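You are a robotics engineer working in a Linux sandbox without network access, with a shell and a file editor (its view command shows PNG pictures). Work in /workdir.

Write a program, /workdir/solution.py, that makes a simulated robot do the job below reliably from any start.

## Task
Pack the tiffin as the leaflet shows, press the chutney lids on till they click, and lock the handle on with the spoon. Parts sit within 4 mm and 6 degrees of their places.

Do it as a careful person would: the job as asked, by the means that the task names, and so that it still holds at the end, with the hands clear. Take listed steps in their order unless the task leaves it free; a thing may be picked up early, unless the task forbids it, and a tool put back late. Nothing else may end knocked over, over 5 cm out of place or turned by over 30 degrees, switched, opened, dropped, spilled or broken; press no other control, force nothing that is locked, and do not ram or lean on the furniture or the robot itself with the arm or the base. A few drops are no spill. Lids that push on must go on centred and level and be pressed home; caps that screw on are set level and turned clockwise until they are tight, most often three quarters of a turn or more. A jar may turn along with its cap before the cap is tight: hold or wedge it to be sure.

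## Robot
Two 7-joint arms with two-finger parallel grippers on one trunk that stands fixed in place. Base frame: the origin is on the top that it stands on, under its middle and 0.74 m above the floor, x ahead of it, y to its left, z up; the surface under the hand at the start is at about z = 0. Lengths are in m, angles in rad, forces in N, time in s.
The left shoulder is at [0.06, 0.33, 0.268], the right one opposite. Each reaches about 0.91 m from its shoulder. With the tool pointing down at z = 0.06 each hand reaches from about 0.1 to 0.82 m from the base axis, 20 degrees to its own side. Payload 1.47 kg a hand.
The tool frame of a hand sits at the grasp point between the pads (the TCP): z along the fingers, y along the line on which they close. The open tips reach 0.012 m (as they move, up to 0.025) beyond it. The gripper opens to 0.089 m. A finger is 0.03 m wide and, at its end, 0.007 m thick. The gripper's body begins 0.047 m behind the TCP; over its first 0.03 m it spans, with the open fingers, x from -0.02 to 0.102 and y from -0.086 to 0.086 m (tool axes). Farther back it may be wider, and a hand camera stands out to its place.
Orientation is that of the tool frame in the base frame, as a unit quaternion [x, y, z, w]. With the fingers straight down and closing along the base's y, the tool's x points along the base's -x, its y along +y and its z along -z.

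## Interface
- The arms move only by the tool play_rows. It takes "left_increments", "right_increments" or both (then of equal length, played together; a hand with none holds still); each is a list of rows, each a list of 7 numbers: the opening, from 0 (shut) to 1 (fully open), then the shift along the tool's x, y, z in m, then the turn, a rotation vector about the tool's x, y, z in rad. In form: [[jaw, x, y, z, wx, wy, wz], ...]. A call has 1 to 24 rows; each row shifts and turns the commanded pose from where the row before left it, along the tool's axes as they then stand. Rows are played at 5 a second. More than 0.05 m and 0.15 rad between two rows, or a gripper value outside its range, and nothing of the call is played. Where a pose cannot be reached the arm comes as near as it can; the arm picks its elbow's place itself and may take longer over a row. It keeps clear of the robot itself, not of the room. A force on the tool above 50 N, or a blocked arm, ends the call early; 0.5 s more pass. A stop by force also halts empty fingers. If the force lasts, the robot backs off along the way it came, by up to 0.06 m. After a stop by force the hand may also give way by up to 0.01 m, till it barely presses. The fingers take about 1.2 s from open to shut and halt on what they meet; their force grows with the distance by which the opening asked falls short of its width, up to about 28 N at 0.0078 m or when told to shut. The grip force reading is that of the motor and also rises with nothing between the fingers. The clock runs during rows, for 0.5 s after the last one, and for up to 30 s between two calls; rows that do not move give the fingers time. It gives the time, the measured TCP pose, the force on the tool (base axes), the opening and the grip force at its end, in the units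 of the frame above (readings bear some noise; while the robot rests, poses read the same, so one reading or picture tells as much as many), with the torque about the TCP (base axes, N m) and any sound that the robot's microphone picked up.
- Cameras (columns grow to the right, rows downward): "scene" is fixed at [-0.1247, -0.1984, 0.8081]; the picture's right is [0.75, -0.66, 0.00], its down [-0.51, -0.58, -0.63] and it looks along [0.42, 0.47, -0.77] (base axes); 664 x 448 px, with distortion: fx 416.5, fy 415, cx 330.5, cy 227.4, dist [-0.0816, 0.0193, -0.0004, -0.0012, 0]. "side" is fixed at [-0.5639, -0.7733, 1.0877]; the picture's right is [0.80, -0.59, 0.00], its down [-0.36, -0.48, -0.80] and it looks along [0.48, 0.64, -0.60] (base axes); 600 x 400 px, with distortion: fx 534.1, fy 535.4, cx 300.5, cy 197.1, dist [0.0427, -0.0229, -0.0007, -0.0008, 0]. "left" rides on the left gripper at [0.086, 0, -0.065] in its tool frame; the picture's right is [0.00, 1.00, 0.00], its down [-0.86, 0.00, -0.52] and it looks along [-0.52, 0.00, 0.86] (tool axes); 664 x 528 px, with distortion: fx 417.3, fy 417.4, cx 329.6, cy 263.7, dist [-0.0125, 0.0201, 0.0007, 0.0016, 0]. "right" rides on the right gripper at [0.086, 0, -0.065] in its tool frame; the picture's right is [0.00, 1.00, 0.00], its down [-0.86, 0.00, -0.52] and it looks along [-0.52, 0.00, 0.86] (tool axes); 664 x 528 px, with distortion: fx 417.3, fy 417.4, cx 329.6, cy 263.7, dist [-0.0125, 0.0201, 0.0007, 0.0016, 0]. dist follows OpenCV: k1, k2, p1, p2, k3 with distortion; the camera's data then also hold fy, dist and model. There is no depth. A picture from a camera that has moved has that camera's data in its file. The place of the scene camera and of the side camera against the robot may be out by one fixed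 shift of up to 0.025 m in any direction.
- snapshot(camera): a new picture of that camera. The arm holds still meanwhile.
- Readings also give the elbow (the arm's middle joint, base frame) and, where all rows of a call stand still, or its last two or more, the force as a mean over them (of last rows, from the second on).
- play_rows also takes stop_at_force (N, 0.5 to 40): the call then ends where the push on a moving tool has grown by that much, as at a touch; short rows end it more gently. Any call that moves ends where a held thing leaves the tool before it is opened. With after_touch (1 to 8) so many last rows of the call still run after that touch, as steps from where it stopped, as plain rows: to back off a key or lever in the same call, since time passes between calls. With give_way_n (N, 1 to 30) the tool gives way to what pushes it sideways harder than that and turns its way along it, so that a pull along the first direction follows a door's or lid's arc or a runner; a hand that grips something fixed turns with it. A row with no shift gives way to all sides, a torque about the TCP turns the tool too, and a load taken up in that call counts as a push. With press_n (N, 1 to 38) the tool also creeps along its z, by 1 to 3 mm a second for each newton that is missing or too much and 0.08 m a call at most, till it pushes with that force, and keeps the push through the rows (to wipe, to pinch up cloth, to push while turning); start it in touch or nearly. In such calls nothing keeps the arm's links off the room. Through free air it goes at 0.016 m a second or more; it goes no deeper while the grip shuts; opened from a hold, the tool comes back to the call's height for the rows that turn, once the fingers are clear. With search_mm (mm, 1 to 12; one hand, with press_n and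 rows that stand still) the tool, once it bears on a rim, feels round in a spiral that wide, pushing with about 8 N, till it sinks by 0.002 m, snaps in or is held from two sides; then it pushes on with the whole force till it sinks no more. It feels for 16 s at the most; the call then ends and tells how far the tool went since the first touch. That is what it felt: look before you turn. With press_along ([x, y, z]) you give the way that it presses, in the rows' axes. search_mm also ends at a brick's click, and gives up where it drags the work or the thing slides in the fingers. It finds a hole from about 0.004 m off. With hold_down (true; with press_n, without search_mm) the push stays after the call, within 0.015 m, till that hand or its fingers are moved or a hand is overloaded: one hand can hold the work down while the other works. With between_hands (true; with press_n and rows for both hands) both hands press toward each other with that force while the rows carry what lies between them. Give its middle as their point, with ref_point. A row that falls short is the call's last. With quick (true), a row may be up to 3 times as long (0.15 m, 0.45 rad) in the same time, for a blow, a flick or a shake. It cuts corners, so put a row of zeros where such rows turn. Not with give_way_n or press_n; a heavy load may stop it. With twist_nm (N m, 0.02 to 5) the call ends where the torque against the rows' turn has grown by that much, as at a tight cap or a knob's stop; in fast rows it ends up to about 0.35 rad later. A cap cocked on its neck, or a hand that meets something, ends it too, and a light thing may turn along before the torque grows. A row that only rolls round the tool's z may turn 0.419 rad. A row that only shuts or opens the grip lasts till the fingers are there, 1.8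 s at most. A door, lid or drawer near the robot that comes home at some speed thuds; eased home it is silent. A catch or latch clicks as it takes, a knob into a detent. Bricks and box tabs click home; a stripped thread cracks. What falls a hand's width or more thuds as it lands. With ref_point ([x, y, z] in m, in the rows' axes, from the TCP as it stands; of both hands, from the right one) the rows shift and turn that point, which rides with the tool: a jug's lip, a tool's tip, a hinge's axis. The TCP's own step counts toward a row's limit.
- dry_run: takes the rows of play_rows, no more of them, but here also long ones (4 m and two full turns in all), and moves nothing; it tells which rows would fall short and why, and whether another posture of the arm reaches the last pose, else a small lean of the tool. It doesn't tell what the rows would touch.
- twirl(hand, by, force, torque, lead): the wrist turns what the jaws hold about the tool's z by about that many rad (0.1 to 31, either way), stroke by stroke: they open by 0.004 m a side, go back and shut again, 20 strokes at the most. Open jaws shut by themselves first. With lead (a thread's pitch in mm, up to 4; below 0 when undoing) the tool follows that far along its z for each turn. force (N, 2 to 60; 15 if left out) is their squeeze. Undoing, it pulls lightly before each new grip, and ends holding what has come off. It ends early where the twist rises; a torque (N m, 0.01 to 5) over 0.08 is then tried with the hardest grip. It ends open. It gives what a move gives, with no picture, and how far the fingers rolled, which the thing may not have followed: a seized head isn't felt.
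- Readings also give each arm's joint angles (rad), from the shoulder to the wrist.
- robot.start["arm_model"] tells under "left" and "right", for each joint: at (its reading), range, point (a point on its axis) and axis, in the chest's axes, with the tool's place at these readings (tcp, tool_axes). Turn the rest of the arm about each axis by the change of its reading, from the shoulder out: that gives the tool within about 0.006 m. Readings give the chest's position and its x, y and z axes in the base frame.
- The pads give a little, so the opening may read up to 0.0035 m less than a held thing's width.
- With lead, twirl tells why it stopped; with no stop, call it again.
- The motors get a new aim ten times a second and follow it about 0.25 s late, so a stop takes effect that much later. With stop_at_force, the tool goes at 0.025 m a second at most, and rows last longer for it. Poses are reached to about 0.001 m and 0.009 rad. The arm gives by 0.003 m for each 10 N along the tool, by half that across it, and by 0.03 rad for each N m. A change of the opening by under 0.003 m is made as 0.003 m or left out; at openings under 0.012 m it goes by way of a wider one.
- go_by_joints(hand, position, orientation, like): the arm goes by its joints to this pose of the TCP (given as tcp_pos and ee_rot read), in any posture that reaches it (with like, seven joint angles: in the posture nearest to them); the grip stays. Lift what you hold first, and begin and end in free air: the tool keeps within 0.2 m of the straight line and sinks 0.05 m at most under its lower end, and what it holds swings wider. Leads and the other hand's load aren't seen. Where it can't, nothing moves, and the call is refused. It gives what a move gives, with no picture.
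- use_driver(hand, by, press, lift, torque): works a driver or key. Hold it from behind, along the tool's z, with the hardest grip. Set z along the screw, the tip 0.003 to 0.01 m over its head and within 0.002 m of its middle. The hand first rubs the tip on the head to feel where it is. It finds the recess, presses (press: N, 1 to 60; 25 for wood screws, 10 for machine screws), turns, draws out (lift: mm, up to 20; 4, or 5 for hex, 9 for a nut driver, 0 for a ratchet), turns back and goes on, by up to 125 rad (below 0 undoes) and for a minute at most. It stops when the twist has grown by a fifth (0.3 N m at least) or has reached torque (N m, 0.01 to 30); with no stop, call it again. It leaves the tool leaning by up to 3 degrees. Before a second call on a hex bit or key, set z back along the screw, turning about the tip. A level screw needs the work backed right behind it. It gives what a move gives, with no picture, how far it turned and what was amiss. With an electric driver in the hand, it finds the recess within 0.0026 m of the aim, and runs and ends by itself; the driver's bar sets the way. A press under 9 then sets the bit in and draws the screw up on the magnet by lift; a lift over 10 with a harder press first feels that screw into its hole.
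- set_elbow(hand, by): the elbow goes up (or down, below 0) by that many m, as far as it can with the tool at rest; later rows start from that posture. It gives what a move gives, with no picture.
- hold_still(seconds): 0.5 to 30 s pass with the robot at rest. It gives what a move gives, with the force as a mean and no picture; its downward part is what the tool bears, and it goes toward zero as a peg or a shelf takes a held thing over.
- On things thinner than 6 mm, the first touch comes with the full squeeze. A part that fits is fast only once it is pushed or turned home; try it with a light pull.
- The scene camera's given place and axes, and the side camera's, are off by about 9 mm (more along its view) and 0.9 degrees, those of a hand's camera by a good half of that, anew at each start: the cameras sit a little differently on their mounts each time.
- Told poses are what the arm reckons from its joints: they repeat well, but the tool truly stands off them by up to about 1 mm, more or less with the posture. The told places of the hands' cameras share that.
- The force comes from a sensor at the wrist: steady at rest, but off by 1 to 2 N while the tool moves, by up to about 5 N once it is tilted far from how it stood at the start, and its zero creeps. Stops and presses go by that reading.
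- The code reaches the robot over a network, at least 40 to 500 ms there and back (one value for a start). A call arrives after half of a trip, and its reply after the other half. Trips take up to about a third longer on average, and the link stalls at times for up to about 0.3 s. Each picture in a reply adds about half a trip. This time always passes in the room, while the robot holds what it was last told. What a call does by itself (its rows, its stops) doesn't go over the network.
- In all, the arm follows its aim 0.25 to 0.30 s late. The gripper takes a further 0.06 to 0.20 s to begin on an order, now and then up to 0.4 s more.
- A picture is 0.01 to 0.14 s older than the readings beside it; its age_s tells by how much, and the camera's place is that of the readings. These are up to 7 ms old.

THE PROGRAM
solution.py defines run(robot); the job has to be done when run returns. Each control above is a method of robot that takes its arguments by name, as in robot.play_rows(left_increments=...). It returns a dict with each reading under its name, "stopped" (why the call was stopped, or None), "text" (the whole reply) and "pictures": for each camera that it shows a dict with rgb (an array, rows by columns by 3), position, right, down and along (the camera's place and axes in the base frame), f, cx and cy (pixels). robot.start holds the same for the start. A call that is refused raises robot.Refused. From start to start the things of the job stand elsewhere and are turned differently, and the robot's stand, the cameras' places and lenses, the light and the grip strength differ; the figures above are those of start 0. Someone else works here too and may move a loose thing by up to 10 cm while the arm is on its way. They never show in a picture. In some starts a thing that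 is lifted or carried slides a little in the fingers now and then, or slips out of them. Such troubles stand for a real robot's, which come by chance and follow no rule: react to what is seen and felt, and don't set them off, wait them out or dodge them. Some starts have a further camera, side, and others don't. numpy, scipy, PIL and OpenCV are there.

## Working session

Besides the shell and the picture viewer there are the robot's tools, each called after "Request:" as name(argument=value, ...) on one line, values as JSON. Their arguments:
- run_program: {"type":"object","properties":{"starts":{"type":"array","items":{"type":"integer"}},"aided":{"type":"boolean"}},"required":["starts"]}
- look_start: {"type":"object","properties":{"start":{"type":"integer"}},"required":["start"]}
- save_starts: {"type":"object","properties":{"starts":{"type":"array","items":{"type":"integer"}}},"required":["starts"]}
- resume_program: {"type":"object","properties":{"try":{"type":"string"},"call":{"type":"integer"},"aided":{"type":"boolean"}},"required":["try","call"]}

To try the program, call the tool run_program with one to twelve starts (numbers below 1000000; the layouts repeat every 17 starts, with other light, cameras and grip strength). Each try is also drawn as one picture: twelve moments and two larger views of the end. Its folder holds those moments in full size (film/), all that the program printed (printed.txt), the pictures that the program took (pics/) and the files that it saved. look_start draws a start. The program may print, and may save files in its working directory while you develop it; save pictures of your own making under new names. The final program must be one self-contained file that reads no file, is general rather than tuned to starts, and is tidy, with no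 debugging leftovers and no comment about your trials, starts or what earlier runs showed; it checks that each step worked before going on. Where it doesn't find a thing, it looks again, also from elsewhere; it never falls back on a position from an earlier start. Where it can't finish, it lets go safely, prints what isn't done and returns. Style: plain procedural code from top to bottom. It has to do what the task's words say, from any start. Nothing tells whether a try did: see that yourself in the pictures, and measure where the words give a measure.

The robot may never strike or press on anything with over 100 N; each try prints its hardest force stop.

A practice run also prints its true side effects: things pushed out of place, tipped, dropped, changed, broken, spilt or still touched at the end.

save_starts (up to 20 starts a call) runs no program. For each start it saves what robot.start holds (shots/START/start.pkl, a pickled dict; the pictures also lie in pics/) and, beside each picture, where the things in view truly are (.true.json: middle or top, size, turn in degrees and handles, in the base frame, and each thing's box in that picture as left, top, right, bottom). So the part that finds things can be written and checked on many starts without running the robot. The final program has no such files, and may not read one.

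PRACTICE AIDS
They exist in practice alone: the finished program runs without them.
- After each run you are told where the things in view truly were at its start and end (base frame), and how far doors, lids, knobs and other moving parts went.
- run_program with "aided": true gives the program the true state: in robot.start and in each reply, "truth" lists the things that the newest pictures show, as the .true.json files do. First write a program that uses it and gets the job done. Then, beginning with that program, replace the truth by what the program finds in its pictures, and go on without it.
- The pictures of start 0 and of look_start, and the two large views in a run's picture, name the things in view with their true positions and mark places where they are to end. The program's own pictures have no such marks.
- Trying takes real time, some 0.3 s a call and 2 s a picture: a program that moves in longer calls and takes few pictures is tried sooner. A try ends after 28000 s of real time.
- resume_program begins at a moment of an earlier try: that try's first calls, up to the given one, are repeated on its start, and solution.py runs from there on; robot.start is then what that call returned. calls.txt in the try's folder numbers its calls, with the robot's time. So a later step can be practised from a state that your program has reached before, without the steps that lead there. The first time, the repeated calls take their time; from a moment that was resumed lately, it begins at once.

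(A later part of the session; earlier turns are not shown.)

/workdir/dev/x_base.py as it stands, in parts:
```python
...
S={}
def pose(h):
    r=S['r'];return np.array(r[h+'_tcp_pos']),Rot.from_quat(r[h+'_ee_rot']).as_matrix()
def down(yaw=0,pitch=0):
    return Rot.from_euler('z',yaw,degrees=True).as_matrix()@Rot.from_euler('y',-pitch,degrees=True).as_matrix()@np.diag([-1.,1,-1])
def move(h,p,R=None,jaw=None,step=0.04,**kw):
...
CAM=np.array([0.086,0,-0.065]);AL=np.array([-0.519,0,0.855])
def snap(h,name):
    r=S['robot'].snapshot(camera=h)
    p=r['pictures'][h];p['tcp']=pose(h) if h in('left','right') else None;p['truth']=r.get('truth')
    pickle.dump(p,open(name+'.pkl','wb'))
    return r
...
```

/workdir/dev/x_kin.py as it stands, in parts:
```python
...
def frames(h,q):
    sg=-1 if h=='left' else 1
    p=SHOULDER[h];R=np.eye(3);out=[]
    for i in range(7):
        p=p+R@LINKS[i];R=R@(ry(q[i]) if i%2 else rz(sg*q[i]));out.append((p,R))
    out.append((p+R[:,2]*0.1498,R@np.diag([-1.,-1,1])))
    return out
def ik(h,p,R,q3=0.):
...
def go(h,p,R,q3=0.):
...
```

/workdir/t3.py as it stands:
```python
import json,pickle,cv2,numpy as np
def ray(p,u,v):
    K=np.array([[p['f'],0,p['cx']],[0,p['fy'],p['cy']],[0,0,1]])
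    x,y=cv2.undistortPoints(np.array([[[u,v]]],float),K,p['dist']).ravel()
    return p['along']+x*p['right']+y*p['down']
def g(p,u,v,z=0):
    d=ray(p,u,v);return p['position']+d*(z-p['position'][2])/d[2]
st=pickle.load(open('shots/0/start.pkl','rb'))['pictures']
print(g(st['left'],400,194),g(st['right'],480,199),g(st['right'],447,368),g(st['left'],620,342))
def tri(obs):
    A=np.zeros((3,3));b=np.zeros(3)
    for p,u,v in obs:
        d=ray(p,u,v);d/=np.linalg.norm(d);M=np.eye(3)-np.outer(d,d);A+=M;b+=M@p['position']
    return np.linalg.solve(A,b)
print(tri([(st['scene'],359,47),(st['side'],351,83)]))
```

```bash
cd /workdir; head -62 runs/004*/printed.txt | grep -v '^left' | cut -c1-250
```

```text
go right 5.6 [ 0.42 -0.54  0.    2.19 -0.    1.49  1.82] [ 0.005  0.001 -0.003 -0.    -0.003  0.001 -0.001] [ 0.  -0.2  0. ] None
time_s: 5.6
right_tcp_pos: [0.35, -0.2002, 0.35]
right_ee_rot: [0.767, -0.641, 0.001, 0.0]
right_ft_force: [-0.1, 0.1, 0.4]
right_torque: [-0.01, -0.01, 0.01]
right_grip_width: 0.0888
right_grasp_force: 0.0
right_joint angles: [0.426, -0.539, -0.003, 2.189, -0.003, 1.494, 1.817]
right_elbow: [-0.036, -0.374, 0.546]
chest position: [-0.0, 0.0002, 0.2678]
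chest axes: [[1.0, 0.0, 0.0], [0.0, 1.0, 0.0], [0.0, 0.0, 1.0]]
go right 8.4 [ 0.42 -0.54  0.    2.19  0.    1.49  0.42] [ 0.012 -0.001 -0.009  0.001 -0.005 -0.002  0.005] [ 0.  -0.1 -0.4] None
    9.5 [ 0.3504 -0.2003  0.3453] [0.433, -0.543, -0.009, 2.204, -0.005, 1.48, 0.428]
    11.1 [ 0.349  -0.1999  0.2497] [0.424, -0.541, -0.003, 2.475, 0.003, 1.21, 0.421]
    12.6 [ 0.3501 -0.1995  0.1499] [0.415, -0.412, 0.009, 2.681, 0.002, 0.876, 0.422]
    14.1 [ 0.3489 -0.2005  0.2507] [0.407, -0.55, 0.014, 2.48, 0.005, 1.206, 0.417]
    15.6 [ 0.3501 -0.2009  0.3496] [0.398, -0.539, 0.012, 2.189, 0.01, 1.494, 0.401]
    20.6 [ 0.3503 -0.1991  0.3497] [0.398, -0.536, 0.017, 2.187, 0.012, 1.492, 0.414]
go right 22.8 [-0.48 -0.71  0.6   2.17  0.38  1.59  0.  ] [-0.01  -0.004  0.006 -0.003  0.006  0.007 -0.009] [-0.4  0.5  0.2] None
    23.9 [ 0.3506 -0.2006  0.3446] [-0.49, -0.716, 0.609, 2.183, 0.386, 1.581, 0.0]
    25.5 [ 0.3508 -0.2003  0.2501] [-0.459, -0.749, 0.7, 2.454, 0.468, 1.323, -0.021]
    27.1 [ 0.3492 -0.2     0.1503] [-0.466, -0.634, 0.867, 2.655, 0.562, 1.009, -0.037]
    28.6 [ 0.3506 -0.2001  0.2501] [-0.461, -0.738, 0.7, 2.447, 0.464, 1.33, -0.019]
    30.1 [ 0.3497 -0.1991  0.3501] [-0.489, -0.721, 0.604, 2.171, 0.386, 1.59, 0.002]
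    35.1 [ 0.3499 -0.2003  0.3493] [-0.49, -0.714, 0.607, 2.168, 0.377, 1.593, -0.005]
go right 38.4 [ 0.42 -0.54  0.    2.19  0.    1.49  1.99] [-0.039 -0.001  0.03   0.001  0.016 -0.001 -0.013] [-0.5  0.5  0.1] None
    39.5 [ 0.3508 -0.2002  0.3451] [0.379, -0.541, 0.03, 2.204, 0.016, 1.477, 1.976]
    41.0 [ 0.3494 -0.2002  0.2496] [0.367, -0.541, 0.047, 2.475, 0.026, 1.21, 1.96]
    42.6 [ 0.3495 -0.2002  0.1492] [0.384, -0.417, 0.035, 2.686, 0.024, 0.874, 1.974]
    44.1 [ 0.3497 -0.1995  0.2504] [0.368, -0.541, 0.047, 2.473, 0.026, 1.21, 1.97]
    45.6 [ 0.3499 -0.2005  0.3508] [0.377, -0.546, 0.031, 2.192, 0.017, 1.491, 1.972]
    50.7 [ 0.3496 -0.1996  0.3497] [0.377, -0.546, 0.033, 2.196, 0.017, 1.487, 1.974]
go right 52.7 [ 0.42 -0.54  0.    2.19 -0.    1.49  2.78] [-0.002  0.002  0.003 -0.002  0.     0.003  0.001] [ 0.1 -0.3  0. ] None
    53.8 [ 0.3503 -0.2     0.3453] [0.417, -0.546, 0.002, 2.208, 0.003, 1.475, 2.775]
    55.3 [ 0.3491 -0.2001  0.2499] [0.394, -0.545, 0.023, 2.478, 0.014, 1.208, 2.765]
    57.0 [ 0.3499 -0.1997  0.1494] [0.401, -0.41, 0.021, 2.681, 0.009, 0.878, 2.772]
    58.5 [ 0.3501 -0.2002  0.2509] [0.415, -0.546, 0.005, 2.477, 0.002, 1.206, 2.775]
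    60.1 [ 0.3502 -0.2004  0.3494] [0.421, -0.538, -0.002, 2.187, 0.002, 1.494, 2.775]
    65.1 [ 0.3502 -0.2005  0.3491] [0.421, -0.538, -0.002, 2.189, 0.002, 1.494, 2.775]
go right 71.9 [ 0.42 -0.54  0.    2.19  0.    1.49 -2.37] [ 0.012 -0.001 -0.01   0.001 -0.002 -0.001  0.004] [ 0.1 -0.3 -0.3] None
    73.0 [ 0.3495 -0.1999  0.345 ] [0.435, -0.541, -0.003, 2.203, -0.01, 1.484, -2.367]
    74.6 [ 0.3505 -0.199   0.25  ] [0.442, -0.536, -0.017, 2.471, -0.005, 1.21, -2.361]
    76.1 [ 0.3496 -0.2003  0.15  ] [0.449, -0.421, -0.03, 2.69, -0.012, 0.869, -2.367]
    77.8 [ 0.3503 -0.1999  0.251 ] [0.426, -0.543, -0.002, 2.475, -0.003, 1.206, -2.363]
    79.3 [ 0.3499 -0.1995  0.3494] [0.436, -0.538, -0.01, 2.189, -0.003, 1.494, -2.363]
    84.3 [ 0.3509 -0.1999  0.3501] [0.438, -0.538, -0.009, 2.187, -0.01, 1.492, -2.368]
go right 86.6 [ 1.15 -0.65 -0.5   2.18 -0.29  1.55 -1.35] [-0.041  0.011  0.025  0.003  0.017 -0.007 -0.016] [-0.2 -0.4 -0.3] None
    87.7 [ 0.3505 -0.1995  0.3455] [1.107, -0.635, -0.476, 2.192, -0.278, 1.531, -1.375]
    89.4 [ 0.3491 -0.1995  0.2499] [1.087, -0.648, -0.546, 2.463, -0.332, 1.269, -1.351]
    91.0 [ 0.3507 -0.2001  0.15  ] [1.077, -0.511, -0.653, 2.667, -0.377, 0.93, -1.379]
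    92.5 [ 0.3489 -0.1999  0.2503] [1.08, -0.649, -0.541, 2.464, -0.328, 1.267, -1.358]
    94.0 [ 0.3498 -0.1999  0.3495] [1.11, -0.641, -0.471, 2.187, -0.283, 1.536, -1.363]
    99.1 [ 0.3499 -0.1998  0.3495] [1.112, -0.63, -0.48, 2.175, -0.274, 1.546, -1.37]
```

```bash
cd /workdir; tail -n +63 runs/004*/printed.txt | cut -c1-420
```

```text
go right 104.5 [ 0.42 -0.54  0.    2.19  0.    1.49  2.52] [-0.058 -0.001  0.042 -0.     0.023 -0.001 -0.027] [ 0.   0.  -0.3] None
go right 107.9 [ 0.42 -0.54  0.    2.19  0.    1.49  0.42] [-0.004  0.001  0.003  0.001  0.002 -0.001  0.001] [-0.4 -0.1 -0.6] None
    110.8 [ 0.3506 -0.0007  0.3516] [0.515, -0.141, 0.305, 1.834, 0.042, 1.44, 0.806]
    113.1 [0.3506 0.2005 0.2987] [0.784, 0.508, 0.426, 1.194, -0.202, 1.485, 1.185]
    116.4 [0.1999 0.0004 0.3004] [0.682, -0.454, 0.4, 2.232, 0.176, 1.332, 1.0]
    118.1 [ 0.1986 -0.1505  0.2493] [0.693, -0.93, 0.159, 2.684, 0.133, 1.381, 0.768]
    120.0 [ 0.3512 -0.2     0.35  ] [0.569, -0.538, -0.108, 2.183, -0.054, 1.497, 0.483]
{'stopped': None, 'text': 'every row is in reach', 'every row is in reach': '', 'truth': [{'name': 'tiffin carrier', 'centre': [0.254, 0.364, 0.09], 'size': [0.13, 0.13, 0.179], 'yaw': -90.0, 'tilt': 0, 'foot_top_z': [0.0, 0.179]}, {'name': 'two-part tiffin tin', 'centre': [0.098, 0.518, 0.025], 'size': [0.136, 0.12, 0.05], 'yaw': 175.0, 'tilt': 0, 'foot_top_z': [0.0, 0.05]}, {'name': 'two-part tiffin tin', 'centre':
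{'stopped': None, 'text': 'every row is in reach', 'every row is in reach': '', 'truth': [{'name': 'tiffin carrier', 'centre': [0.254, 0.364, 0.09], 'size': [0.13, 0.13, 0.179], 'yaw': -90.0, 'tilt': 0, 'foot_top_z': [0.0, 0.179]}, {'name': 'two-part tiffin tin', 'centre': [0.098, 0.518, 0.025], 'size': [0.136, 0.12, 0.05], 'yaw': 175.0, 'tilt': 0, 'foot_top_z': [0.0, 0.05]}, {'name': 'two-part tiffin tin', 'centre':
go right 123.1 [0.23 0.37 0.   1.2  0.   1.56 0.23] [ 0.041 -0.098 -0.012  0.105 -0.009 -0.005  0.032] [-28.3   7.4  11.1] stopped (right hand): the force on the tool passed its limit at 104 N (the readings are from after the stop); the commanded pose is now the measured one
go right 125.2 [ 0.42 -0.54  0.    2.19  0.    1.49  0.42] [-0.021 -0.005  0.016  0.003  0.007 -0.002 -0.009] [-0.3  0.2 -0.1] None
```

```bash
cd /workdir; cat > t6.py <<'E'
exec(open('t3.py').read().split("st=pickle")[0])
st=pickle.load(open('shots/12/start.pkl','rb'))['pictures']
print(g(st['left'],470,283),g(st['left'],45,283),g(st['right'],380,405),g(st['scene'],245,95))
E
python3 t6.py
cat > dev/x_safe.py <<'E'
WORLD=dict(wx=0.72,wy=0.66,lx=0.54,ly=(-0.05,0.41),car=(0.30,0.16))
def balls(h,q):
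    F=frames(h,q);B=[]
    def add(i,a,r):B.append((*(F[i][0]+F[i][1]@np.array(a)),r))
    add(2,(0,0,0.27),0.07);add(3,(0,0,0),0.09);add(3,(-0.0775,0,0.05),0.06);add(3,(-0.0775,0,0.2),0.06);add(4,(0,0,0),0.08);add(6,(0,0,-0.1),0.06)
    add(7,(0,0,-0.15),0.05);add(7,(0.09,0,-0.07),0.025);add(7,(0,0.05,0),0.02);add(7,(0,-0.05,0),0.02);add(7,(0,0.06,-0.06),0.03);add(7,(0,-0.06,-0.06),0.03);add(7,(-0.05,0,-0.1),0.04)
    return np.array(B)
def clear(h,q):
    B=balls(h,q);x,y,z,r=B.T;W=WORLD
    d=[W['wx']-x-r,W['wy']-y-r,z-r-0.055,np.maximum.reduce([z-0.28,W['ly'][0]-y,y-W['ly'][1],(W['lx']-x)*0.91+0.41*z])-r,
       np.maximum.reduce([z-0.18,abs(x-W['car'][0])-0.012,abs(y-W['car'][1])-0.065])-r]
    return np.min(d)
def pathclear(h,a,b): return min(clear(h,a+(b-a)*t) for t in np.linspace(0,1,40))
def sgo(h,p,R,q3=0.):
    p=np.array(p,float);q=ik(h,p,R,q3);q0=np.array(S['r'][h+'_joint angles'])
    if clear(h,q)<0.005 or abs(q[6])>2.95 or q[3]>3.1: print('unsafe',h,p,q,clear(h,q));return False
    if pathclear(h,q0,q)<0.003:
        p0,R0=pose(h)
        for dz in (0.1,0.2,0.3):
            a=ik(h,p0+[0,0,dz],R0);b=ik(h,p+[0,0,dz],R)
            if min(pathclear(h,q0,a),pathclear(h,a,b),pathclear(h,b,q))>0.003:
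                go(h,p0+[0,0,dz],R0);go(h,p+[0,0,dz],R);break
        else: print('nopath',h,p);return False
    return go(h,p,R,q3)
def sview(h,t,dist,yaw=0,pitch=0,name=None,q3=0.):
    R=down(yaw,pitch)
    if sgo(h,np.array(t)-R@(CAM+np.array([-0.36,0,0.933])*dist),R,q3): snap(h,name)
    else: print('  missed',name)
E
cat dev/x_base.py dev/x_kin.py dev/x_safe.py > solution.py; cat >> solution.py <<'E'
def run(robot):
    S['robot']=robot;S['r']=robot.start
    def keep(f):
        def g(**k):
            r=f(**k);return {**S['r'],**r}
        return g
    class W: pass
    w=W();w.Refused=robot.Refused;w.snapshot=robot.snapshot;w.go_by_joints=keep(robot.go_by_joints);w.play_rows=keep(robot.play_rows);S['robot']=w
    sgo('right',[0.4,-0.4,0.35],down(-60))
    h='left'
    sgo(h,[0.4,0.3,0.35],down(-60))
    k=0
    for yaw,pitch in [(-40,0),(-40,-20),(-90,-20),(-90,10),(-135,0),(180,-10),(135,-20),(90,0),(45,-10),(45,15)]:
        sview(h,[0.44,0.2,0.0],0.40,yaw,pitch,f'cal{k}');k+=1
    sview(h,[0.49,0.5,0.03],0.2,60,-20,'tin2')
    sview(h,[0.49,0.5,0.03],0.2,89,15,'tin3')
    sview(h,[0.49,0.5,0.03],0.18,89,45,'tin4')
    sview(h,[0.49,0.5,0.03],0.18,179,-10,'tin5')
    sview(h,[0.29,0.54,0.03],0.2,195,-20,'tin0')
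    sview(h,[0.29,0.54,0.03],0.2,195,25,'tin1')
    sview(h,[0.43,0.33,0.01],0.2,185,-20,'cov0')
    sview(h,[0.43,0.33,0.01],0.17,-85,35,'cov1')
    sview(h,[0.46,0.11,0.02],0.22,-90,-20,'han0')
    sview(h,[0.46,0.11,0.02],0.2,-90,10,'han1')
    sview(h,[0.46,0.11,0.02],0.2,-90,45,'han2')
    sview(h,[0.30,0.16,0.1],0.27,180,-20,'car0')
    sview(h,[0.30,0.16,0.1],0.27,180,20,'car1')
    sview(h,[0.30,0.16,0.12],0.27,-90,20,'car2')
    sview(h,[0.30,0.222,0.165],0.17,-91,55,'car3')
    sview(h,[0.30,0.222,0.165],0.10,-91,60,'car4')
    sview(h,[0.30,0.222,0.165],0.13,-135,40,'car5')
    sview(h,[0.30,0.222,0.165],0.13,179,10,'car6')
    sgo(h,[0.4,0.4,0.3],down(180))
    h='right'
    k=0
    for yaw,pitch in [(-10,0),(-20,-20),(-90,-20),(-90,10),(-135,0),(180,-10),(135,-20),(90,0),(70,-10),(70,15)]:
        sview(h,[0.44,-0.12,0.0],0.40,yaw,pitch,f'rcal{k}');k+=1
    sview(h,[0.51,-0.08,0.02],0.22,90,-20,'sp0')
    sview(h,[0.51,-0.08,0.02],0.2,180,-20,'sp1')
    sview(h,[0.51,-0.08,0.02],0.17,0,35,'sp2')
    sview(h,[0.58,-0.15,0.005],0.15,0,25,'lid0')
    sgo(h,[0.40,-0.25,0.35],down(-30))
    sgo(h,[0.40,-0.25,0.35],down(90))
    sview(h,[0.40,0.2,0.34],0.27,90,62,'g0')
    for i,yaw in enumerate((180,90,-90)):
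        sgo('left',[0.40,0.2,0.3],down(yaw))
        for j in (1,0.5,0):
            move('left',pose('left')[0],jaw=j);robot.hold_still(seconds=1);snap(h,f'g{i}_{j}');pickle.dump((pose('left'),S['r']['left_grip_width']),open(f'g{i}_{j}.pose','wb'))
            if i==0:snap('left',f'jaw{j}')
E
```

```text
[ 5.49937360e-01  3.72810304e-01 -5.55111512e-17] [ 0.5507315  -0.05992751  0.        ] [ 7.38062563e-01 -7.89277759e-02 -5.55111512e-17] [0.73706956 0.65020732 0.        ]
```

Request:
run_program(starts=[12], aided=true)

```text
start 12: the program ran to its end; ended at 170 s after 124 calls; force stops 0; side effects: none; picture: runs/005_start12/film.png
truly, at the start (base frame, m): tiffin carrier middle [0.304, 0.165, 0.09], turned -91.0 degrees; two-part tiffin tin middle [0.207, 0.36, 0.025], turned 78.0 degrees; two-part tiffin tin middle [0.287, 0.542, 0.025], turned -75.0 degrees; four-part tiffin tin middle [0.492, 0.499, 0.025], turned 89.0 degrees; shallow tiffin cover middle [0.433, 0.331, 0.009], turned -85.0 degrees; carrying handle middle [0.464, 0.109, 0.025], turned 0.0 degrees; locking spoon middle [0.509, -0.081, 0.019], turned -90.0 degrees; cheela roll middle [0.323, -0.006, 0.015], turned -8.0 degrees; cheela roll middle [0.316, -0.066, 0.015], turned -3.0 degrees; laddu middle [0.279, -0.121, 0.019], turned 84.0 degrees; laddu middle [0.272, -0.183, 0.019], turned 154.0 degrees; laddu middle [0.341, -0.128, 0.019], turned -136.0 degrees; laddu middle [0.334, -0.19, 0.019], turned -66.0 degrees; mint chutney pot middle [0.323, 0.299, 0.014], turned -83.0 degrees; tomato chutney pot middle [0.455, -0.023, 0.014], turned 4.0 degrees; chutney pot lid middle [0.585, -0.149, 0.005], turned -102.0 degrees
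truly, at the end (base frame, m): tiffin carrier middle [0.304, 0.165, 0.09], turned -91.0 degrees; two-part tiffin tin middle [0.207, 0.36, 0.025], turned 78.0 degrees; two-part tiffin tin middle [0.287, 0.542, 0.025], turned -75.0 degrees; four-part tiffin tin middle [0.492, 0.499, 0.025], turned 89.0 degrees; shallow tiffin cover middle [0.433, 0.331, 0.009], turned -85.0 degrees; carrying handle middle [0.464, 0.109, 0.025], turned 0.0 degrees; locking spoon middle [0.509, -0.081, 0.019], turned -90.0 degrees; cheela roll middle [0.323, -0.006, 0.015], turned -8.0 degrees; cheela roll middle [0.316, -0.066, 0.015], turned -3.0 degrees; laddu middle [0.279, -0.121, 0.019], turned 84.0 degrees; laddu middle [0.272, -0.183, 0.019], turned 154.0 degrees; laddu middle [0.341, -0.128, 0.019], turned -136.0 degrees; laddu middle [0.334, -0.19, 0.019], turned -66.0 degrees; mint chutney pot middle [0.323, 0.299, 0.014], turned -83.0 degrees; tomato chutney pot middle [0.455, -0.023, 0.014], turned 4.0 degrees; chutney pot lid middle [0.585, -0.149, 0.005], turned -102.0 degrees
 None
go right 82.8 [ 0.31  0.2   0.    1.55  0.21  1.67 -2.49] [ 0.021 -0.001 -0.021 -0.001  0.001  0.001  0.002] [-0.1  0.4  0.5] None
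go right 85.2 [ 0.22 -0.31  0.    2.17  0.36  1.22 -1.47] [ 0.042  0.    -0.035 -0.001 -0.014 -0.     0.011] [-0.6  0.6  0.1] None
go right 88.1 [ 0.76  0.16  0.    1.64 -0.13  1.46 -0.79] [-0.042 -0.004  0.044  0.007 -0.007 -0.003  0.008] [ 0.4 -1.5 -0. ] None
go right 90.8 [ 0.54  0.04  0.    1.77 -0.    1.34 -0.25] [ 0.066 -0.001 -0.066  0.002  0.003 -0.002 -0.002] [-0.3  0.8  0.4] None
go right 93.0 [ 0.54 -0.26  0.    2.11 -0.1   1.15  0.58] [ 0.012 -0.001 -0.007  0.001 -0.006 -0.001  0.011] [-0.3  0.6  0.2] None
go right 95.5 [ 0.81 -0.21  0.    2.06 -0.36  1.31  1.69] [-0.067 -0.001  0.061  0.001  0.013 -0.005 -0.012] [-0.   0.3 -0.1] None
go right 97.3 [ 0.38 -0.24  0.    2.06 -0.    1.32  1.95] [ 0.001 -0.002 -0.002  0.004  0.002 -0.007  0.002] [ 0.4  0.4 -0.3] None
go right 99.4 [ 0.56 -0.05  0.    1.83 -0.11  1.5   2.49] [-0.14   0.     0.138 -0.002  0.006  0.001 -0.007] [-0.3  0.8  0.2] None
go right 101.4 [ 0.1  -0.57  0.    2.44  0.26  1.16  1.93] [-0.019  0.002  0.016 -0.001  0.012  0.004 -0.01 ] [-0.3  0.8 -0.8] None
go right 104.6 [ 0.7   0.49  0.    1.59 -0.27  1.3   2.38] [ 0.006  0.001 -0.009 -0.     0.003 -0.001 -0.004] [ 0.3 -0.3 -0.2] None
go right 107.5 [ 0.6  -0.    0.    2.45 -0.47  0.44  1.  ] [-0.012 -0.001  0.009  0.004 -0.002 -0.006 -0.001] [-0.4 -0.6 -0.4] None
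go right 111.4 [ 0.55  0.08  0.    2.44 -1.32  0.31 -1.37] [-0.035 -0.001  0.033  0.002 -0.004 -0.001  0.003] [-0.3 -0.4  0.1] None
go right 113.8 [ 0.31  0.3   0.    2.26 -0.66  0.21 -2.21] [-0.036  0.001  0.033  0.    -0.026  0.002  0.017] [-0.2 -0.1 -0.5] None
go right 116.5 [ 0.23 -0.43  0.    2.11 -0.    1.46 -2.39] [ 0.001  0.001 -0.002  0.002  0.    -0.001 -0.004] [-0.1 -0.3 -0.4] None
go right 122.1 [ 0.23 -0.43  0.    2.11  0.    1.46  1.8 ] [-0.013 -0.001  0.01   0.004  0.005 -0.002 -0.004] [-0.2  0.1 -0.8] None
go right 124.3 [ 0.5  -0.35  0.    2.21  1.17  1.    1.52] [ 0.01   0.001 -0.009 -0.003 -0.01  -0.002  0.006] [ 0.  -0.  -0.4] None
go left 127.0 [ 0.37 -0.39  0.    2.22 -0.    1.31  0.37] [-0.011 -0.001  0.005 -0.     0.005  0.    -0.005] [0.1 1.  0.1] None
go left 142.2 [ 0.37 -0.39  0.    2.22 -0.    1.31 -1.21] [ 0.015  0.001 -0.012 -0.    -0.005  0.     0.005] [-0.1 -0.4 -0.2] None
go left 158.3 [ 0.37 -0.39  0.    2.22 -0.    1.31  1.94] [-0.016 -0.001  0.012  0.002  0.005 -0.003 -0.006] [ 0.2  0.1 -0.2] None
```

```bash
cd /workdir; grep -v '^go' runs/005*/printed.txt | cut -c1-150; cat > dev/mont.py <<'E'
import pickle,cv2,numpy as np,sys,os
d=sys.argv[1];N=[n for n in sys.argv[2:] if os.path.exists(f'{d}/{n}.pkl')]
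def L(n):
    im=pickle.load(open(f'{d}/{n}.pkl','rb'))['rgb'][::-1,::-1,::-1].copy();cv2.putText(im,n,(5,520),0,0.7,(255,0,255),2);return im
I=[L(n) for n in N]
while len(I)%3:I.append(I[0]*0)
cv2.imwrite('/workdir/pics/b.png',np.vstack([np.hstack(I[i:i+3]) for i in range(0,len(I),3)]))
E
python3 dev/mont.py runs/005_start12 tin0 tin1 tin2 tin3 tin4 cov0 cov1 han1 car0; cp pics/b.png pics/a.png;  python3 dev/mont.py runs/005_start12 car1 car2 car3 car4 car5 car6
```

```text
unsafe left [0.5174 0.5474 0.1395] [-0.521   0.4463  0.      1.6804  0.1781  1.3236 -2.686 ] -0.021399306540006824
  missed tin2
```

View /workdir/pics/a.png

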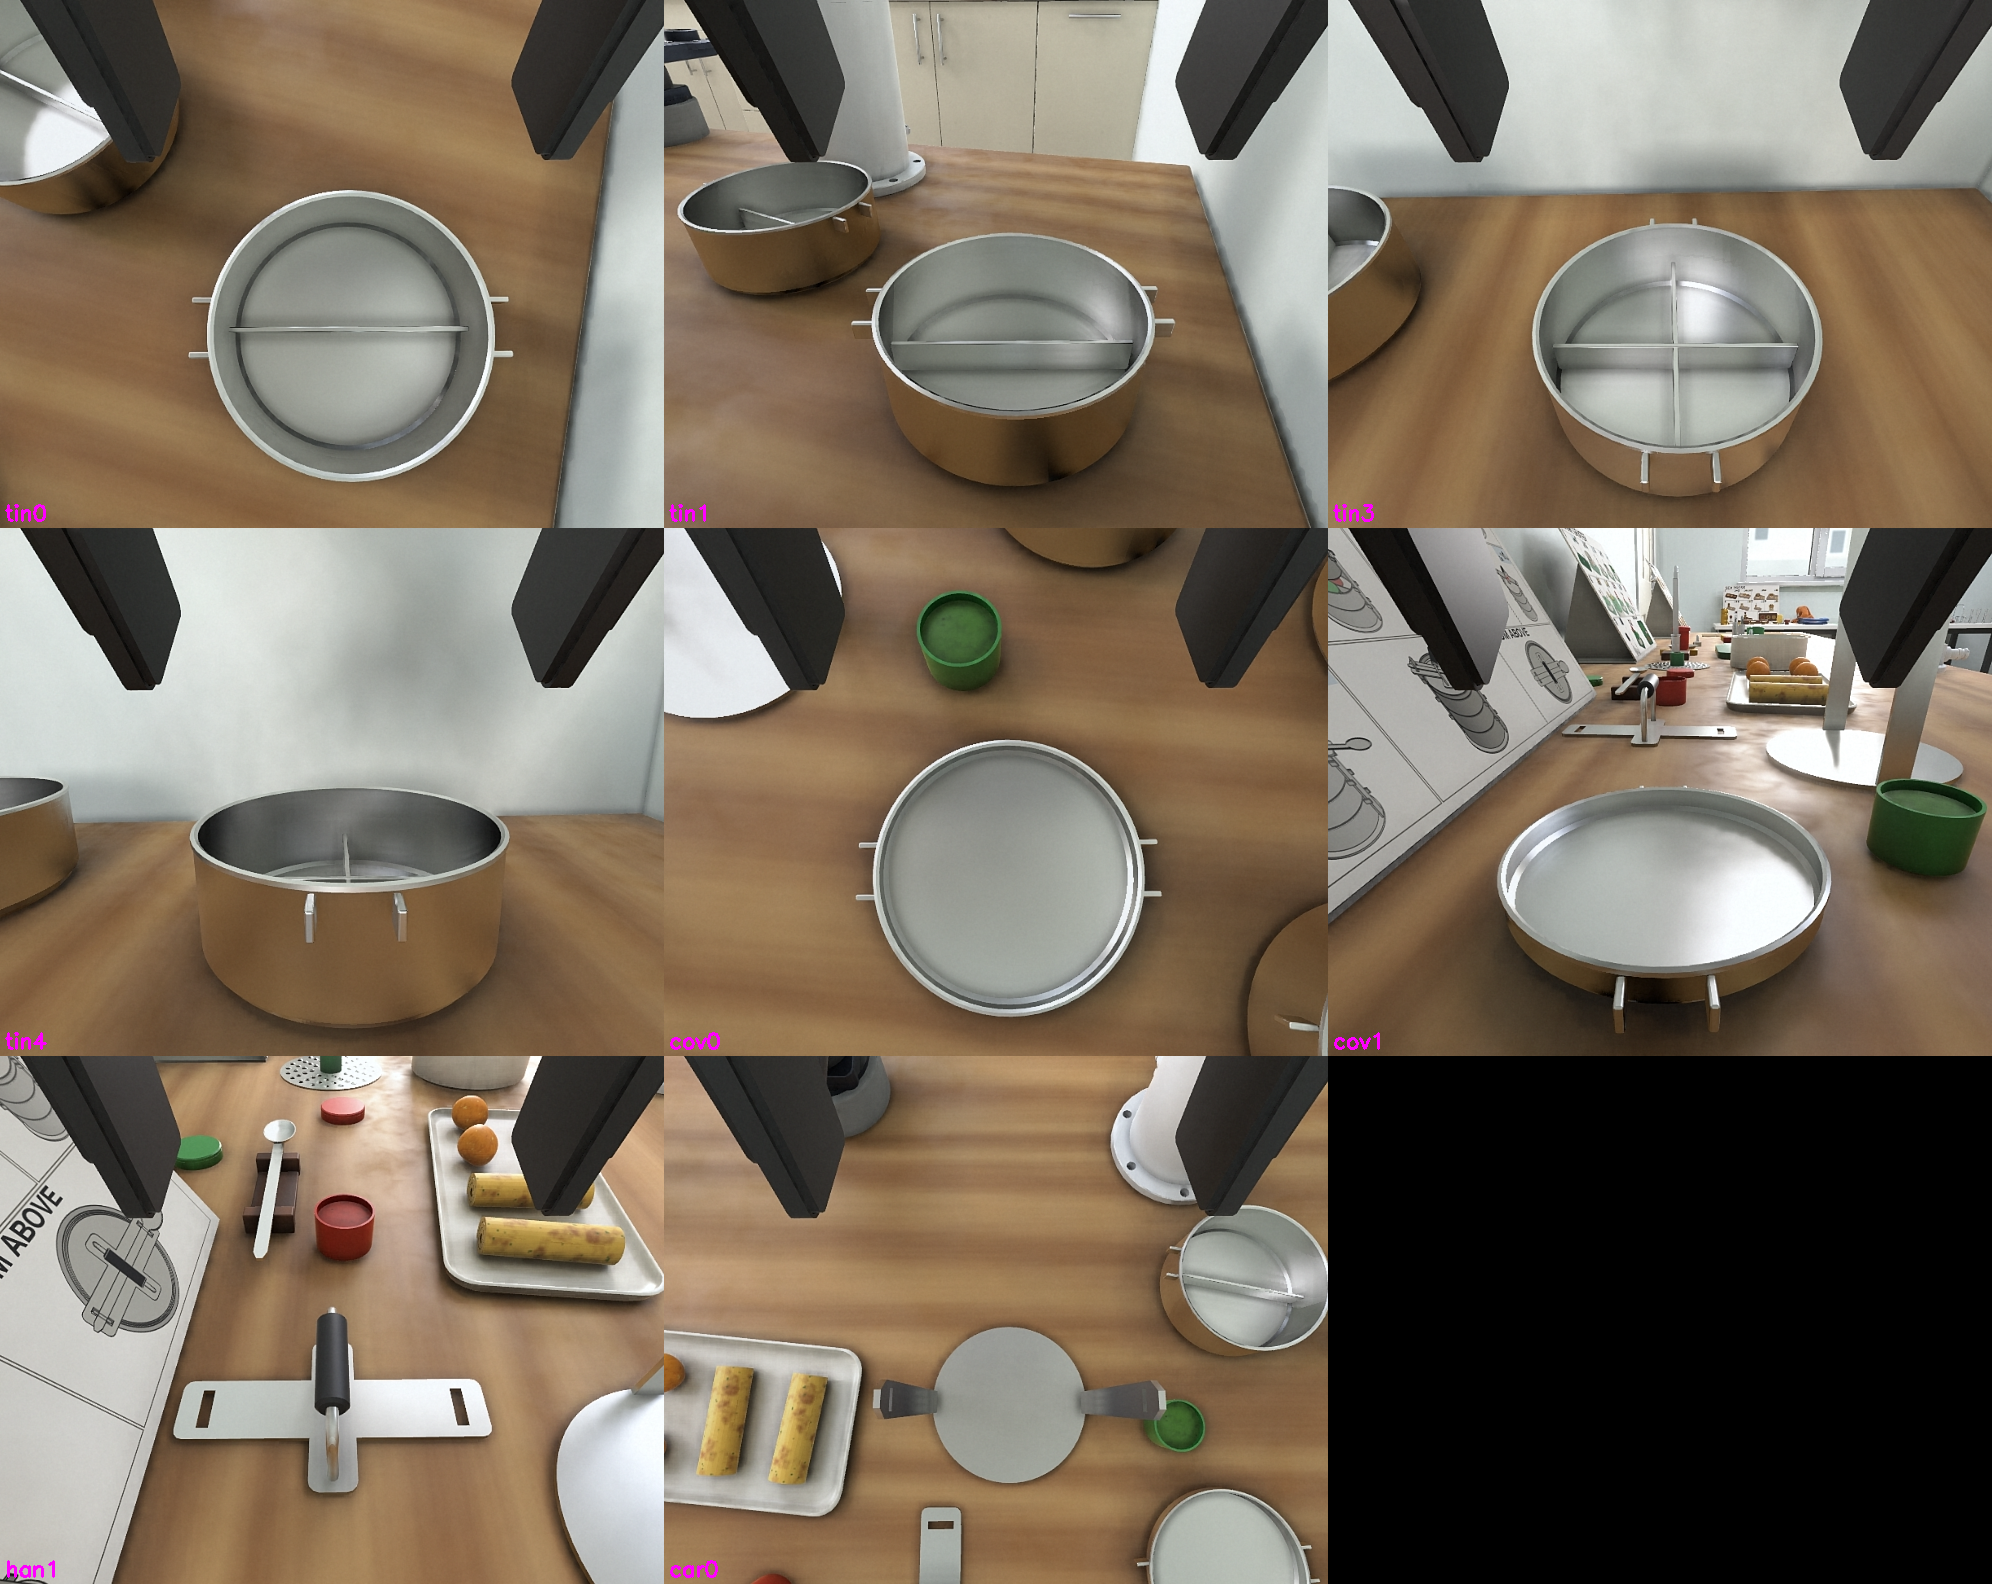

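View /workdir/pics/b.png

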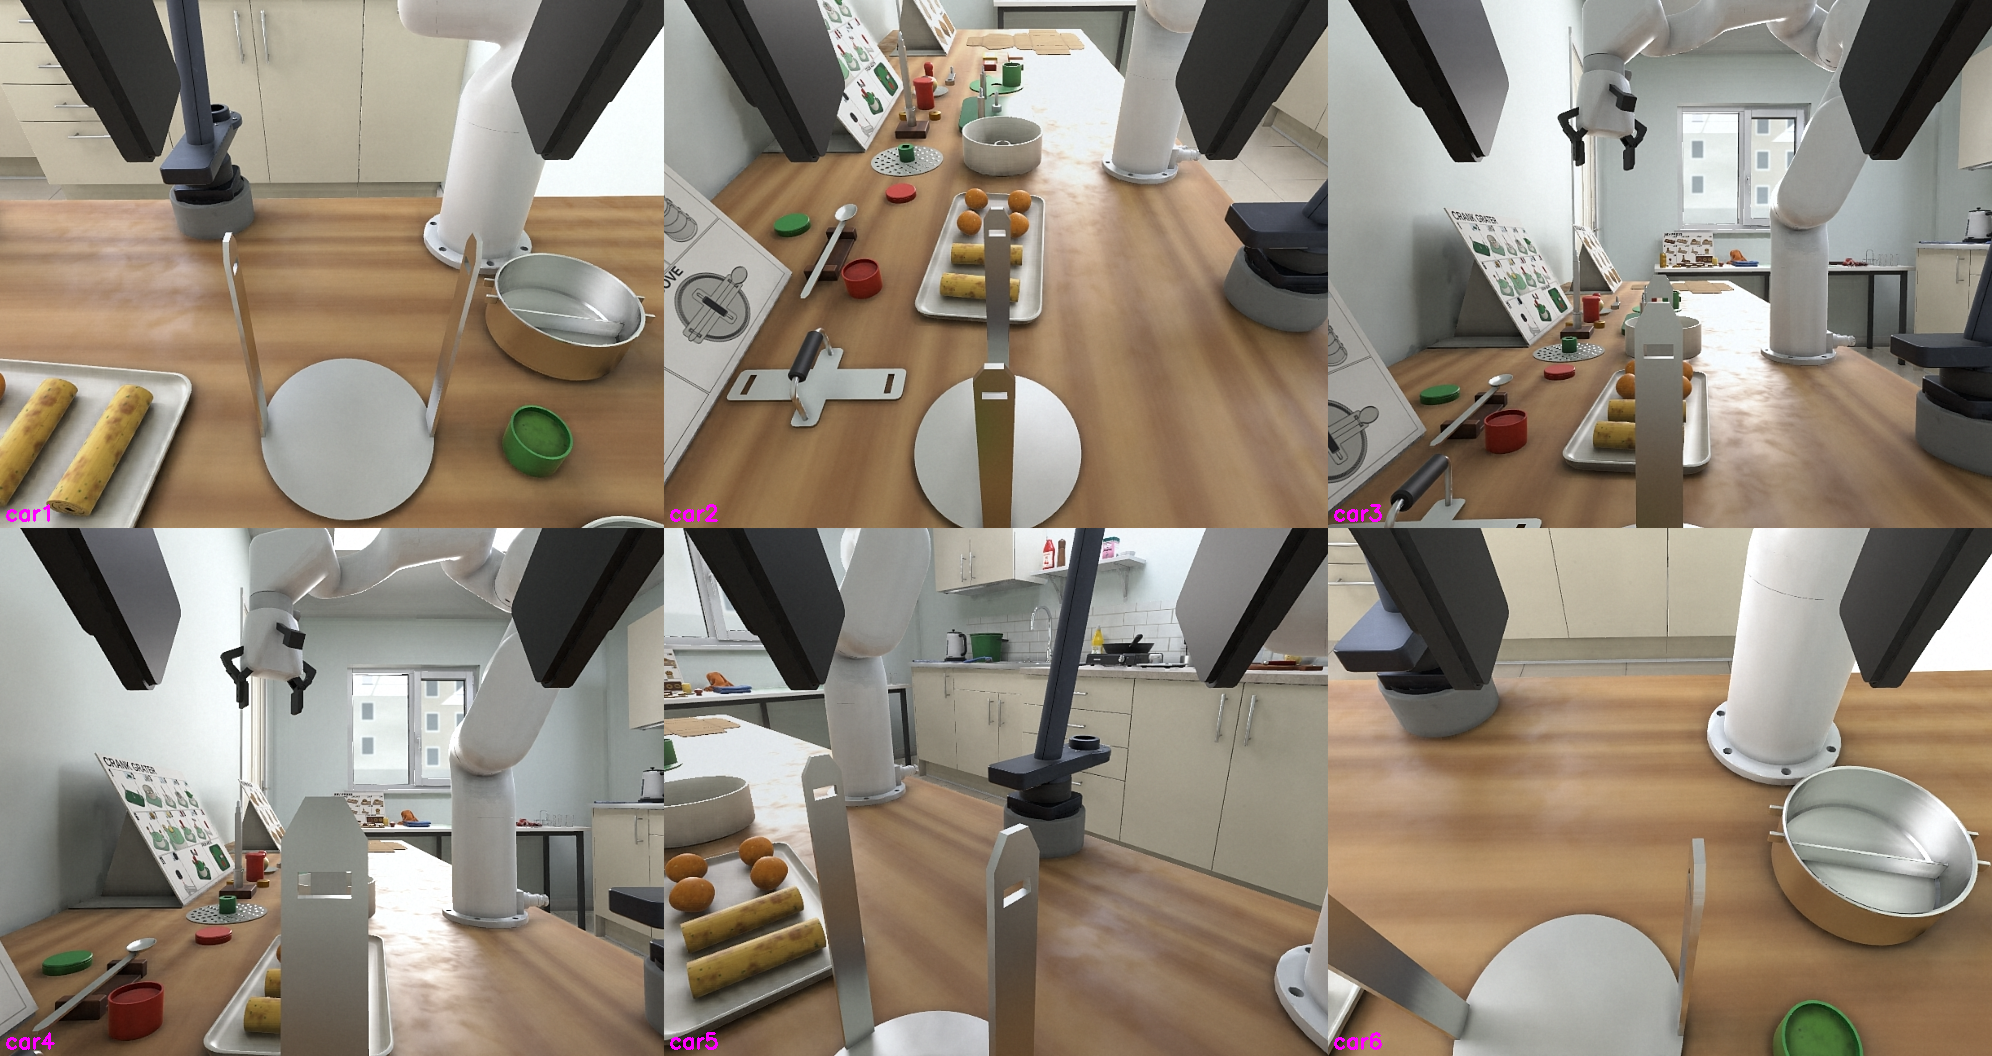

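```bash
cd /workdir; cat > dev/calx.py <<'E'
import pickle,cv2,numpy as np,sys,glob,itertools,time
from scipy.spatial.transform import Rotation as Rot
from scipy.optimize import least_squares
np.set_printoptions(precision=4,suppress=True,linewidth=170)
def load(f):
    p=pickle.load(open(f,'rb'));p['K']=np.array([[p['f'],0,p['cx']],[0,p['fy'],p['cy']],[0,0,1]])
    R=np.c_[p['right'],p['down'],p['along']];u,_,v=np.linalg.svd(R);p['R0']=u@v;p['c0']=p['position'];p['R']=p['R0'];p['c']=p['c0'];return p
def apply(p,x):
    p['R']=p['R0']@Rot.from_rotvec(x[3:6]).as_matrix();p['c']=p['c0']+p['R0']@x[:3];return p
def norm(p,uv): return np.c_[cv2.undistortPoints(np.array(uv,float).reshape(-1,1,2),p['K'],p['dist']).reshape(-1,2),np.ones(len(uv))]
def proj(p,X):
    X=(np.array(X,float).reshape(-1,3)-p['c'])@p['R'];return cv2.projectPoints(X,np.zeros(3),np.zeros(3),p['K'],p['dist'])[0].reshape(-1,2)
def feats(p):
    g=cv2.cvtColor(p['rgb'],cv2.COLOR_RGB2GRAY);m=np.full(g.shape,255,np.uint8);m[320:,:220]=0;m[320:,445:]=0
    k,d=cv2.SIFT_create(1500,contrastThreshold=0.02,enable_precise_upscale=True).detectAndCompute(g,m)
    p['n']=norm(p,[a.pt for a in k]);p['d']=np.sqrt(d/d.sum(1,keepdims=True));p['sz']=np.array([a.size for a in k])
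def epi(a,b,na,nb):
    u=na@a['R'].T;v=nb@b['R'].T;t=b['c']-a['c']
    ga=np.cross(v,t)@a['R'];gb=np.cross(t,u)@b['R']
    return 417*(np.cross(u,v)@t)/np.sqrt((ga[:,:2]**2).sum(1)+(gb[:,:2]**2).sum(1))
def calib(P,intr=False,noise=True,verbose=True):
    for p in P:
        if 'd' not in p:feats(p)
        apply(p,np.zeros(6))
    M=[]
    for i,j in itertools.combinations(range(len(P)),2):
        a,b=P[i],P[j]
        m=cv2.BFMatcher().knnMatch(a['d'],b['d'],k=2);m=np.array([(x.queryIdx,x.trainIdx) for x,y in m if x.distance<0.75*y.distance])
        if len(m)<8:continue
        m=m[abs(epi(a,b,a['n'][m[:,0]],b['n'][m[:,1]]))<20]
        if len(m)>8:M.append((i,j,a['n'][m[:,0]],b['n'][m[:,1]],1/np.maximum(1,a['sz'][m[:,0]]/4)))
    n=len(P)
    def res(x):
        for k,p in enumerate(P):
            apply(p,x)
            if noise:
                e=x[9+6*k:15+6*k];p['c']=p['c']+e[:3];p['R']=Rot.from_rotvec(e[3:]).as_matrix()@p['R']
        f=lambda q:q*[1+x[6],1+x[6],1]+[x[7],x[8],0]
        r=np.concatenate([epi(P[i],P[j],f(a),f(b))*w for i,j,a,b,w in M])
        r=np.sign(r)*np.sqrt(np.log1p((r/sc)**2))
        return np.r_[r,x[6:9]/(0.02 if intr else 1e-5),(x[9:].reshape(-1,6)/([0.0002]*3+[0.0005]*3)).ravel()]
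    x=np.zeros(9+6*n*noise)
    for sc in (5,1.5,0.4):
        s=least_squares(res,x,x_scale=0.001,max_nfev=15);x=s.x
    r=s.fun
    sd=np.sqrt(np.diag(np.linalg.inv(s.jac.T@s.jac)))
    if verbose:print(len(r),'med',np.median(abs(r))*0.4,'x',x[:9]*1000,'\n  sd',sd[:9]*1000)
    if noise and verbose:print('  pose sd',x[9:].reshape(-1,6).std(0)*1000)
    res(x)
    return x
if __name__=='__main__':
  for pre in('cal','rcal'):
    P=[load(f) for f in sorted(glob.glob(f'runs/005_start12/{pre}?.pkl'))]
    for intr,noise in((0,0),(1,0),(0,1),(1,1)):
        t=time.time();calib(P,intr,noise);print(time.time()-t)
    for p in P[:4]:
        t,R=p['tcp'];print(R.T@(p['c0']-t),Rot.from_matrix(R.T@p['R0']).as_rotvec())
E
python3 dev/calx.py
```

```text
3552 med 0.20247395251410732 x [  3.8868   5.3755 -45.598   -7.8326   1.4323   3.2658  -0.0001   0.002    0.0004] 
  sd [0.1267 1.3428 7.8915 0.2406 0.3838 0.856  0.01   0.01   0.01  ]
2.072883367538452
3552 med 0.1964975037440837 x [  3.7099   4.3118 -38.3359  -5.4841   0.1093   3.9695   3.7337   1.7653   2.8374] 
  sd [0.1267 1.344  8.0256 0.6747 0.4134 0.8571 1.3305 0.2395 0.8069]
1.4536821842193604
3612 med 0.17358505936916155 x [  4.1552   0.8525 -17.1763  -7.3946  -0.0457   5.4034  -0.0001   0.0007   0.0002] 
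  sd [ 0.4873  7.8974 46.2485  0.3616  0.5844  1.2828  0.01    0.01    0.01  ]
  pose sd [0.075  0.0865 0.2026 0.192  0.1623 0.3969]
10.331692218780518
3612 med 0.1731795262002264 x [  3.9861   4.6745 -40.6401  -7.3525  -0.3444   4.9501  -1.2462   1.3922   0.3945] 
  sd [ 0.4822  8.3809 49.2046  0.9465  0.5956  1.2809  2.0141  0.3661  1.135 ]
  pose sd [0.0632 0.0777 0.1427 0.2168 0.1328 0.3961]
10.21951961517334
[ 0.0868 -0.0002 -0.0644] [-0.4269 -0.4283  1.5273]
[ 0.0873  0.0001 -0.0644] [-0.4266 -0.4279  1.5282]
[ 0.0863 -0.0001 -0.0636] [-0.4263 -0.4286  1.5298]
[ 0.0866 -0.     -0.0651] [-0.4247 -0.4274  1.529 ]
3226 med 0.22952179839459666 x [ 0.0653 -6.9114 15.3271  5.8534  0.486   7.7977 -0.0002 -0.0002  0.0002] 
  sd [0.1262 1.1955 7.0864 0.3818 0.485  1.3147 0.01   0.01   0.01  ]
2.150878429412842
3226 med 0.22798157468191454 x [  0.3172  -6.3278   1.6952   2.278   -0.1649  11.3212 -14.4506  -0.6429  -1.5595] 
  sd [0.1773 1.3225 8.0496 0.8244 0.5131 1.4676 2.1898 0.3359 1.0625]
1.62337064743042
3286 med 0.20606491615190636 x [ -0.097   -1.4703 -17.5246   5.9599   0.4944   9.9551  -0.0002   0.0002   0.0001] 
  sd [ 0.1962  5.6643 34.3089  0.4768  0.6808  1.6641  0.01    0.01    0.01  ]
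  pose sd [0.0965 0.0578 0.0881 0.1008 0.2188 0.2493]
9.692093133926392
3286 med 0.20303424712463 x [ -0.3564  -2.4432 -20.2795   2.9941   0.3423  10.5114 -12.8288   0.7127  -1.2324] 
  sd [ 0.2412  5.619  34.786   1.0132  0.7067  1.7829  2.6754  0.4531  1.3534]
  pose sd [0.1017 0.0957 0.1331 0.1386 0.1994 0.2952]
11.957446098327637
[ 0.0861 -0.     -0.0649] [-0.4252 -0.4265  1.5288]
[ 0.0864 -0.     -0.0649] [-0.4242 -0.4272  1.5287]
[ 0.0861  0.0006 -0.0646] [-0.4272 -0.4268  1.5301]
[ 0.0862 -0.0001 -0.0649] [-0.4251 -0.4263  1.5282]
```

```bash
cd /workdir; cat > t7.py <<'E'
exec(open('dev/x_base.py').read());exec(open('dev/x_kin.py').read())
A=[]
for s in range(17):
    st=pickle.load(open(f'shots/{s}/start.pkl','rb'));S['r']=st
    for h in('left','right'):
        p=st['pictures'][h];t,R=pose(h);Rc=np.c_[p['right'],p['down'],p['along']]
        m=st['arm_model'][h]
        tf,Rf=frames(h,m['at'])[7]
        A.append(np.r_[R.T@(p['position']-t),Rot.from_matrix(R.T@Rc).as_rotvec(),Rf.T@(p['position']-tf),Rot.from_matrix(Rf.T@Rc).as_rotvec(),tf-t,frames(h,st[h+'_joint angles'])[7][0]-t,np.array(st['chest position'])]*1000)
A=np.array(A);np.set_printoptions(precision=2)
for k in(0,1):print(A[k::2].mean(0));print(A[k::2].std(0))
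E
python3 t7.py
```

```text
[  86.48    0.06  -64.83 -425.8  -426.19 1528.5    86.52    0.17  -64.81 -425.74 -426.19 1528.14    0.04   -0.13    0.02    0.02   -0.17    0.05   -0.04    0.03  267.98]
[0.36 0.5  0.17 0.85 0.99 1.24 0.39 0.5  0.11 0.89 0.92 1.06 0.12 0.08 0.13 0.28 0.26 0.35 0.09 0.1  0.08]
[  86.2     0.04  -64.67 -425.7  -426.52 1528.51   86.13    0.1   -64.7  -425.7  -426.14 1528.17   -0.05   -0.1    -0.01   -0.16   -0.     -0.05   -0.04    0.03  267.98]
[0.33 0.35 0.19 0.82 0.97 1.46 0.31 0.35 0.13 0.85 0.91 1.03 0.14 0.14 0.1  0.3  0.32 0.29 0.09 0.1  0.08]
```

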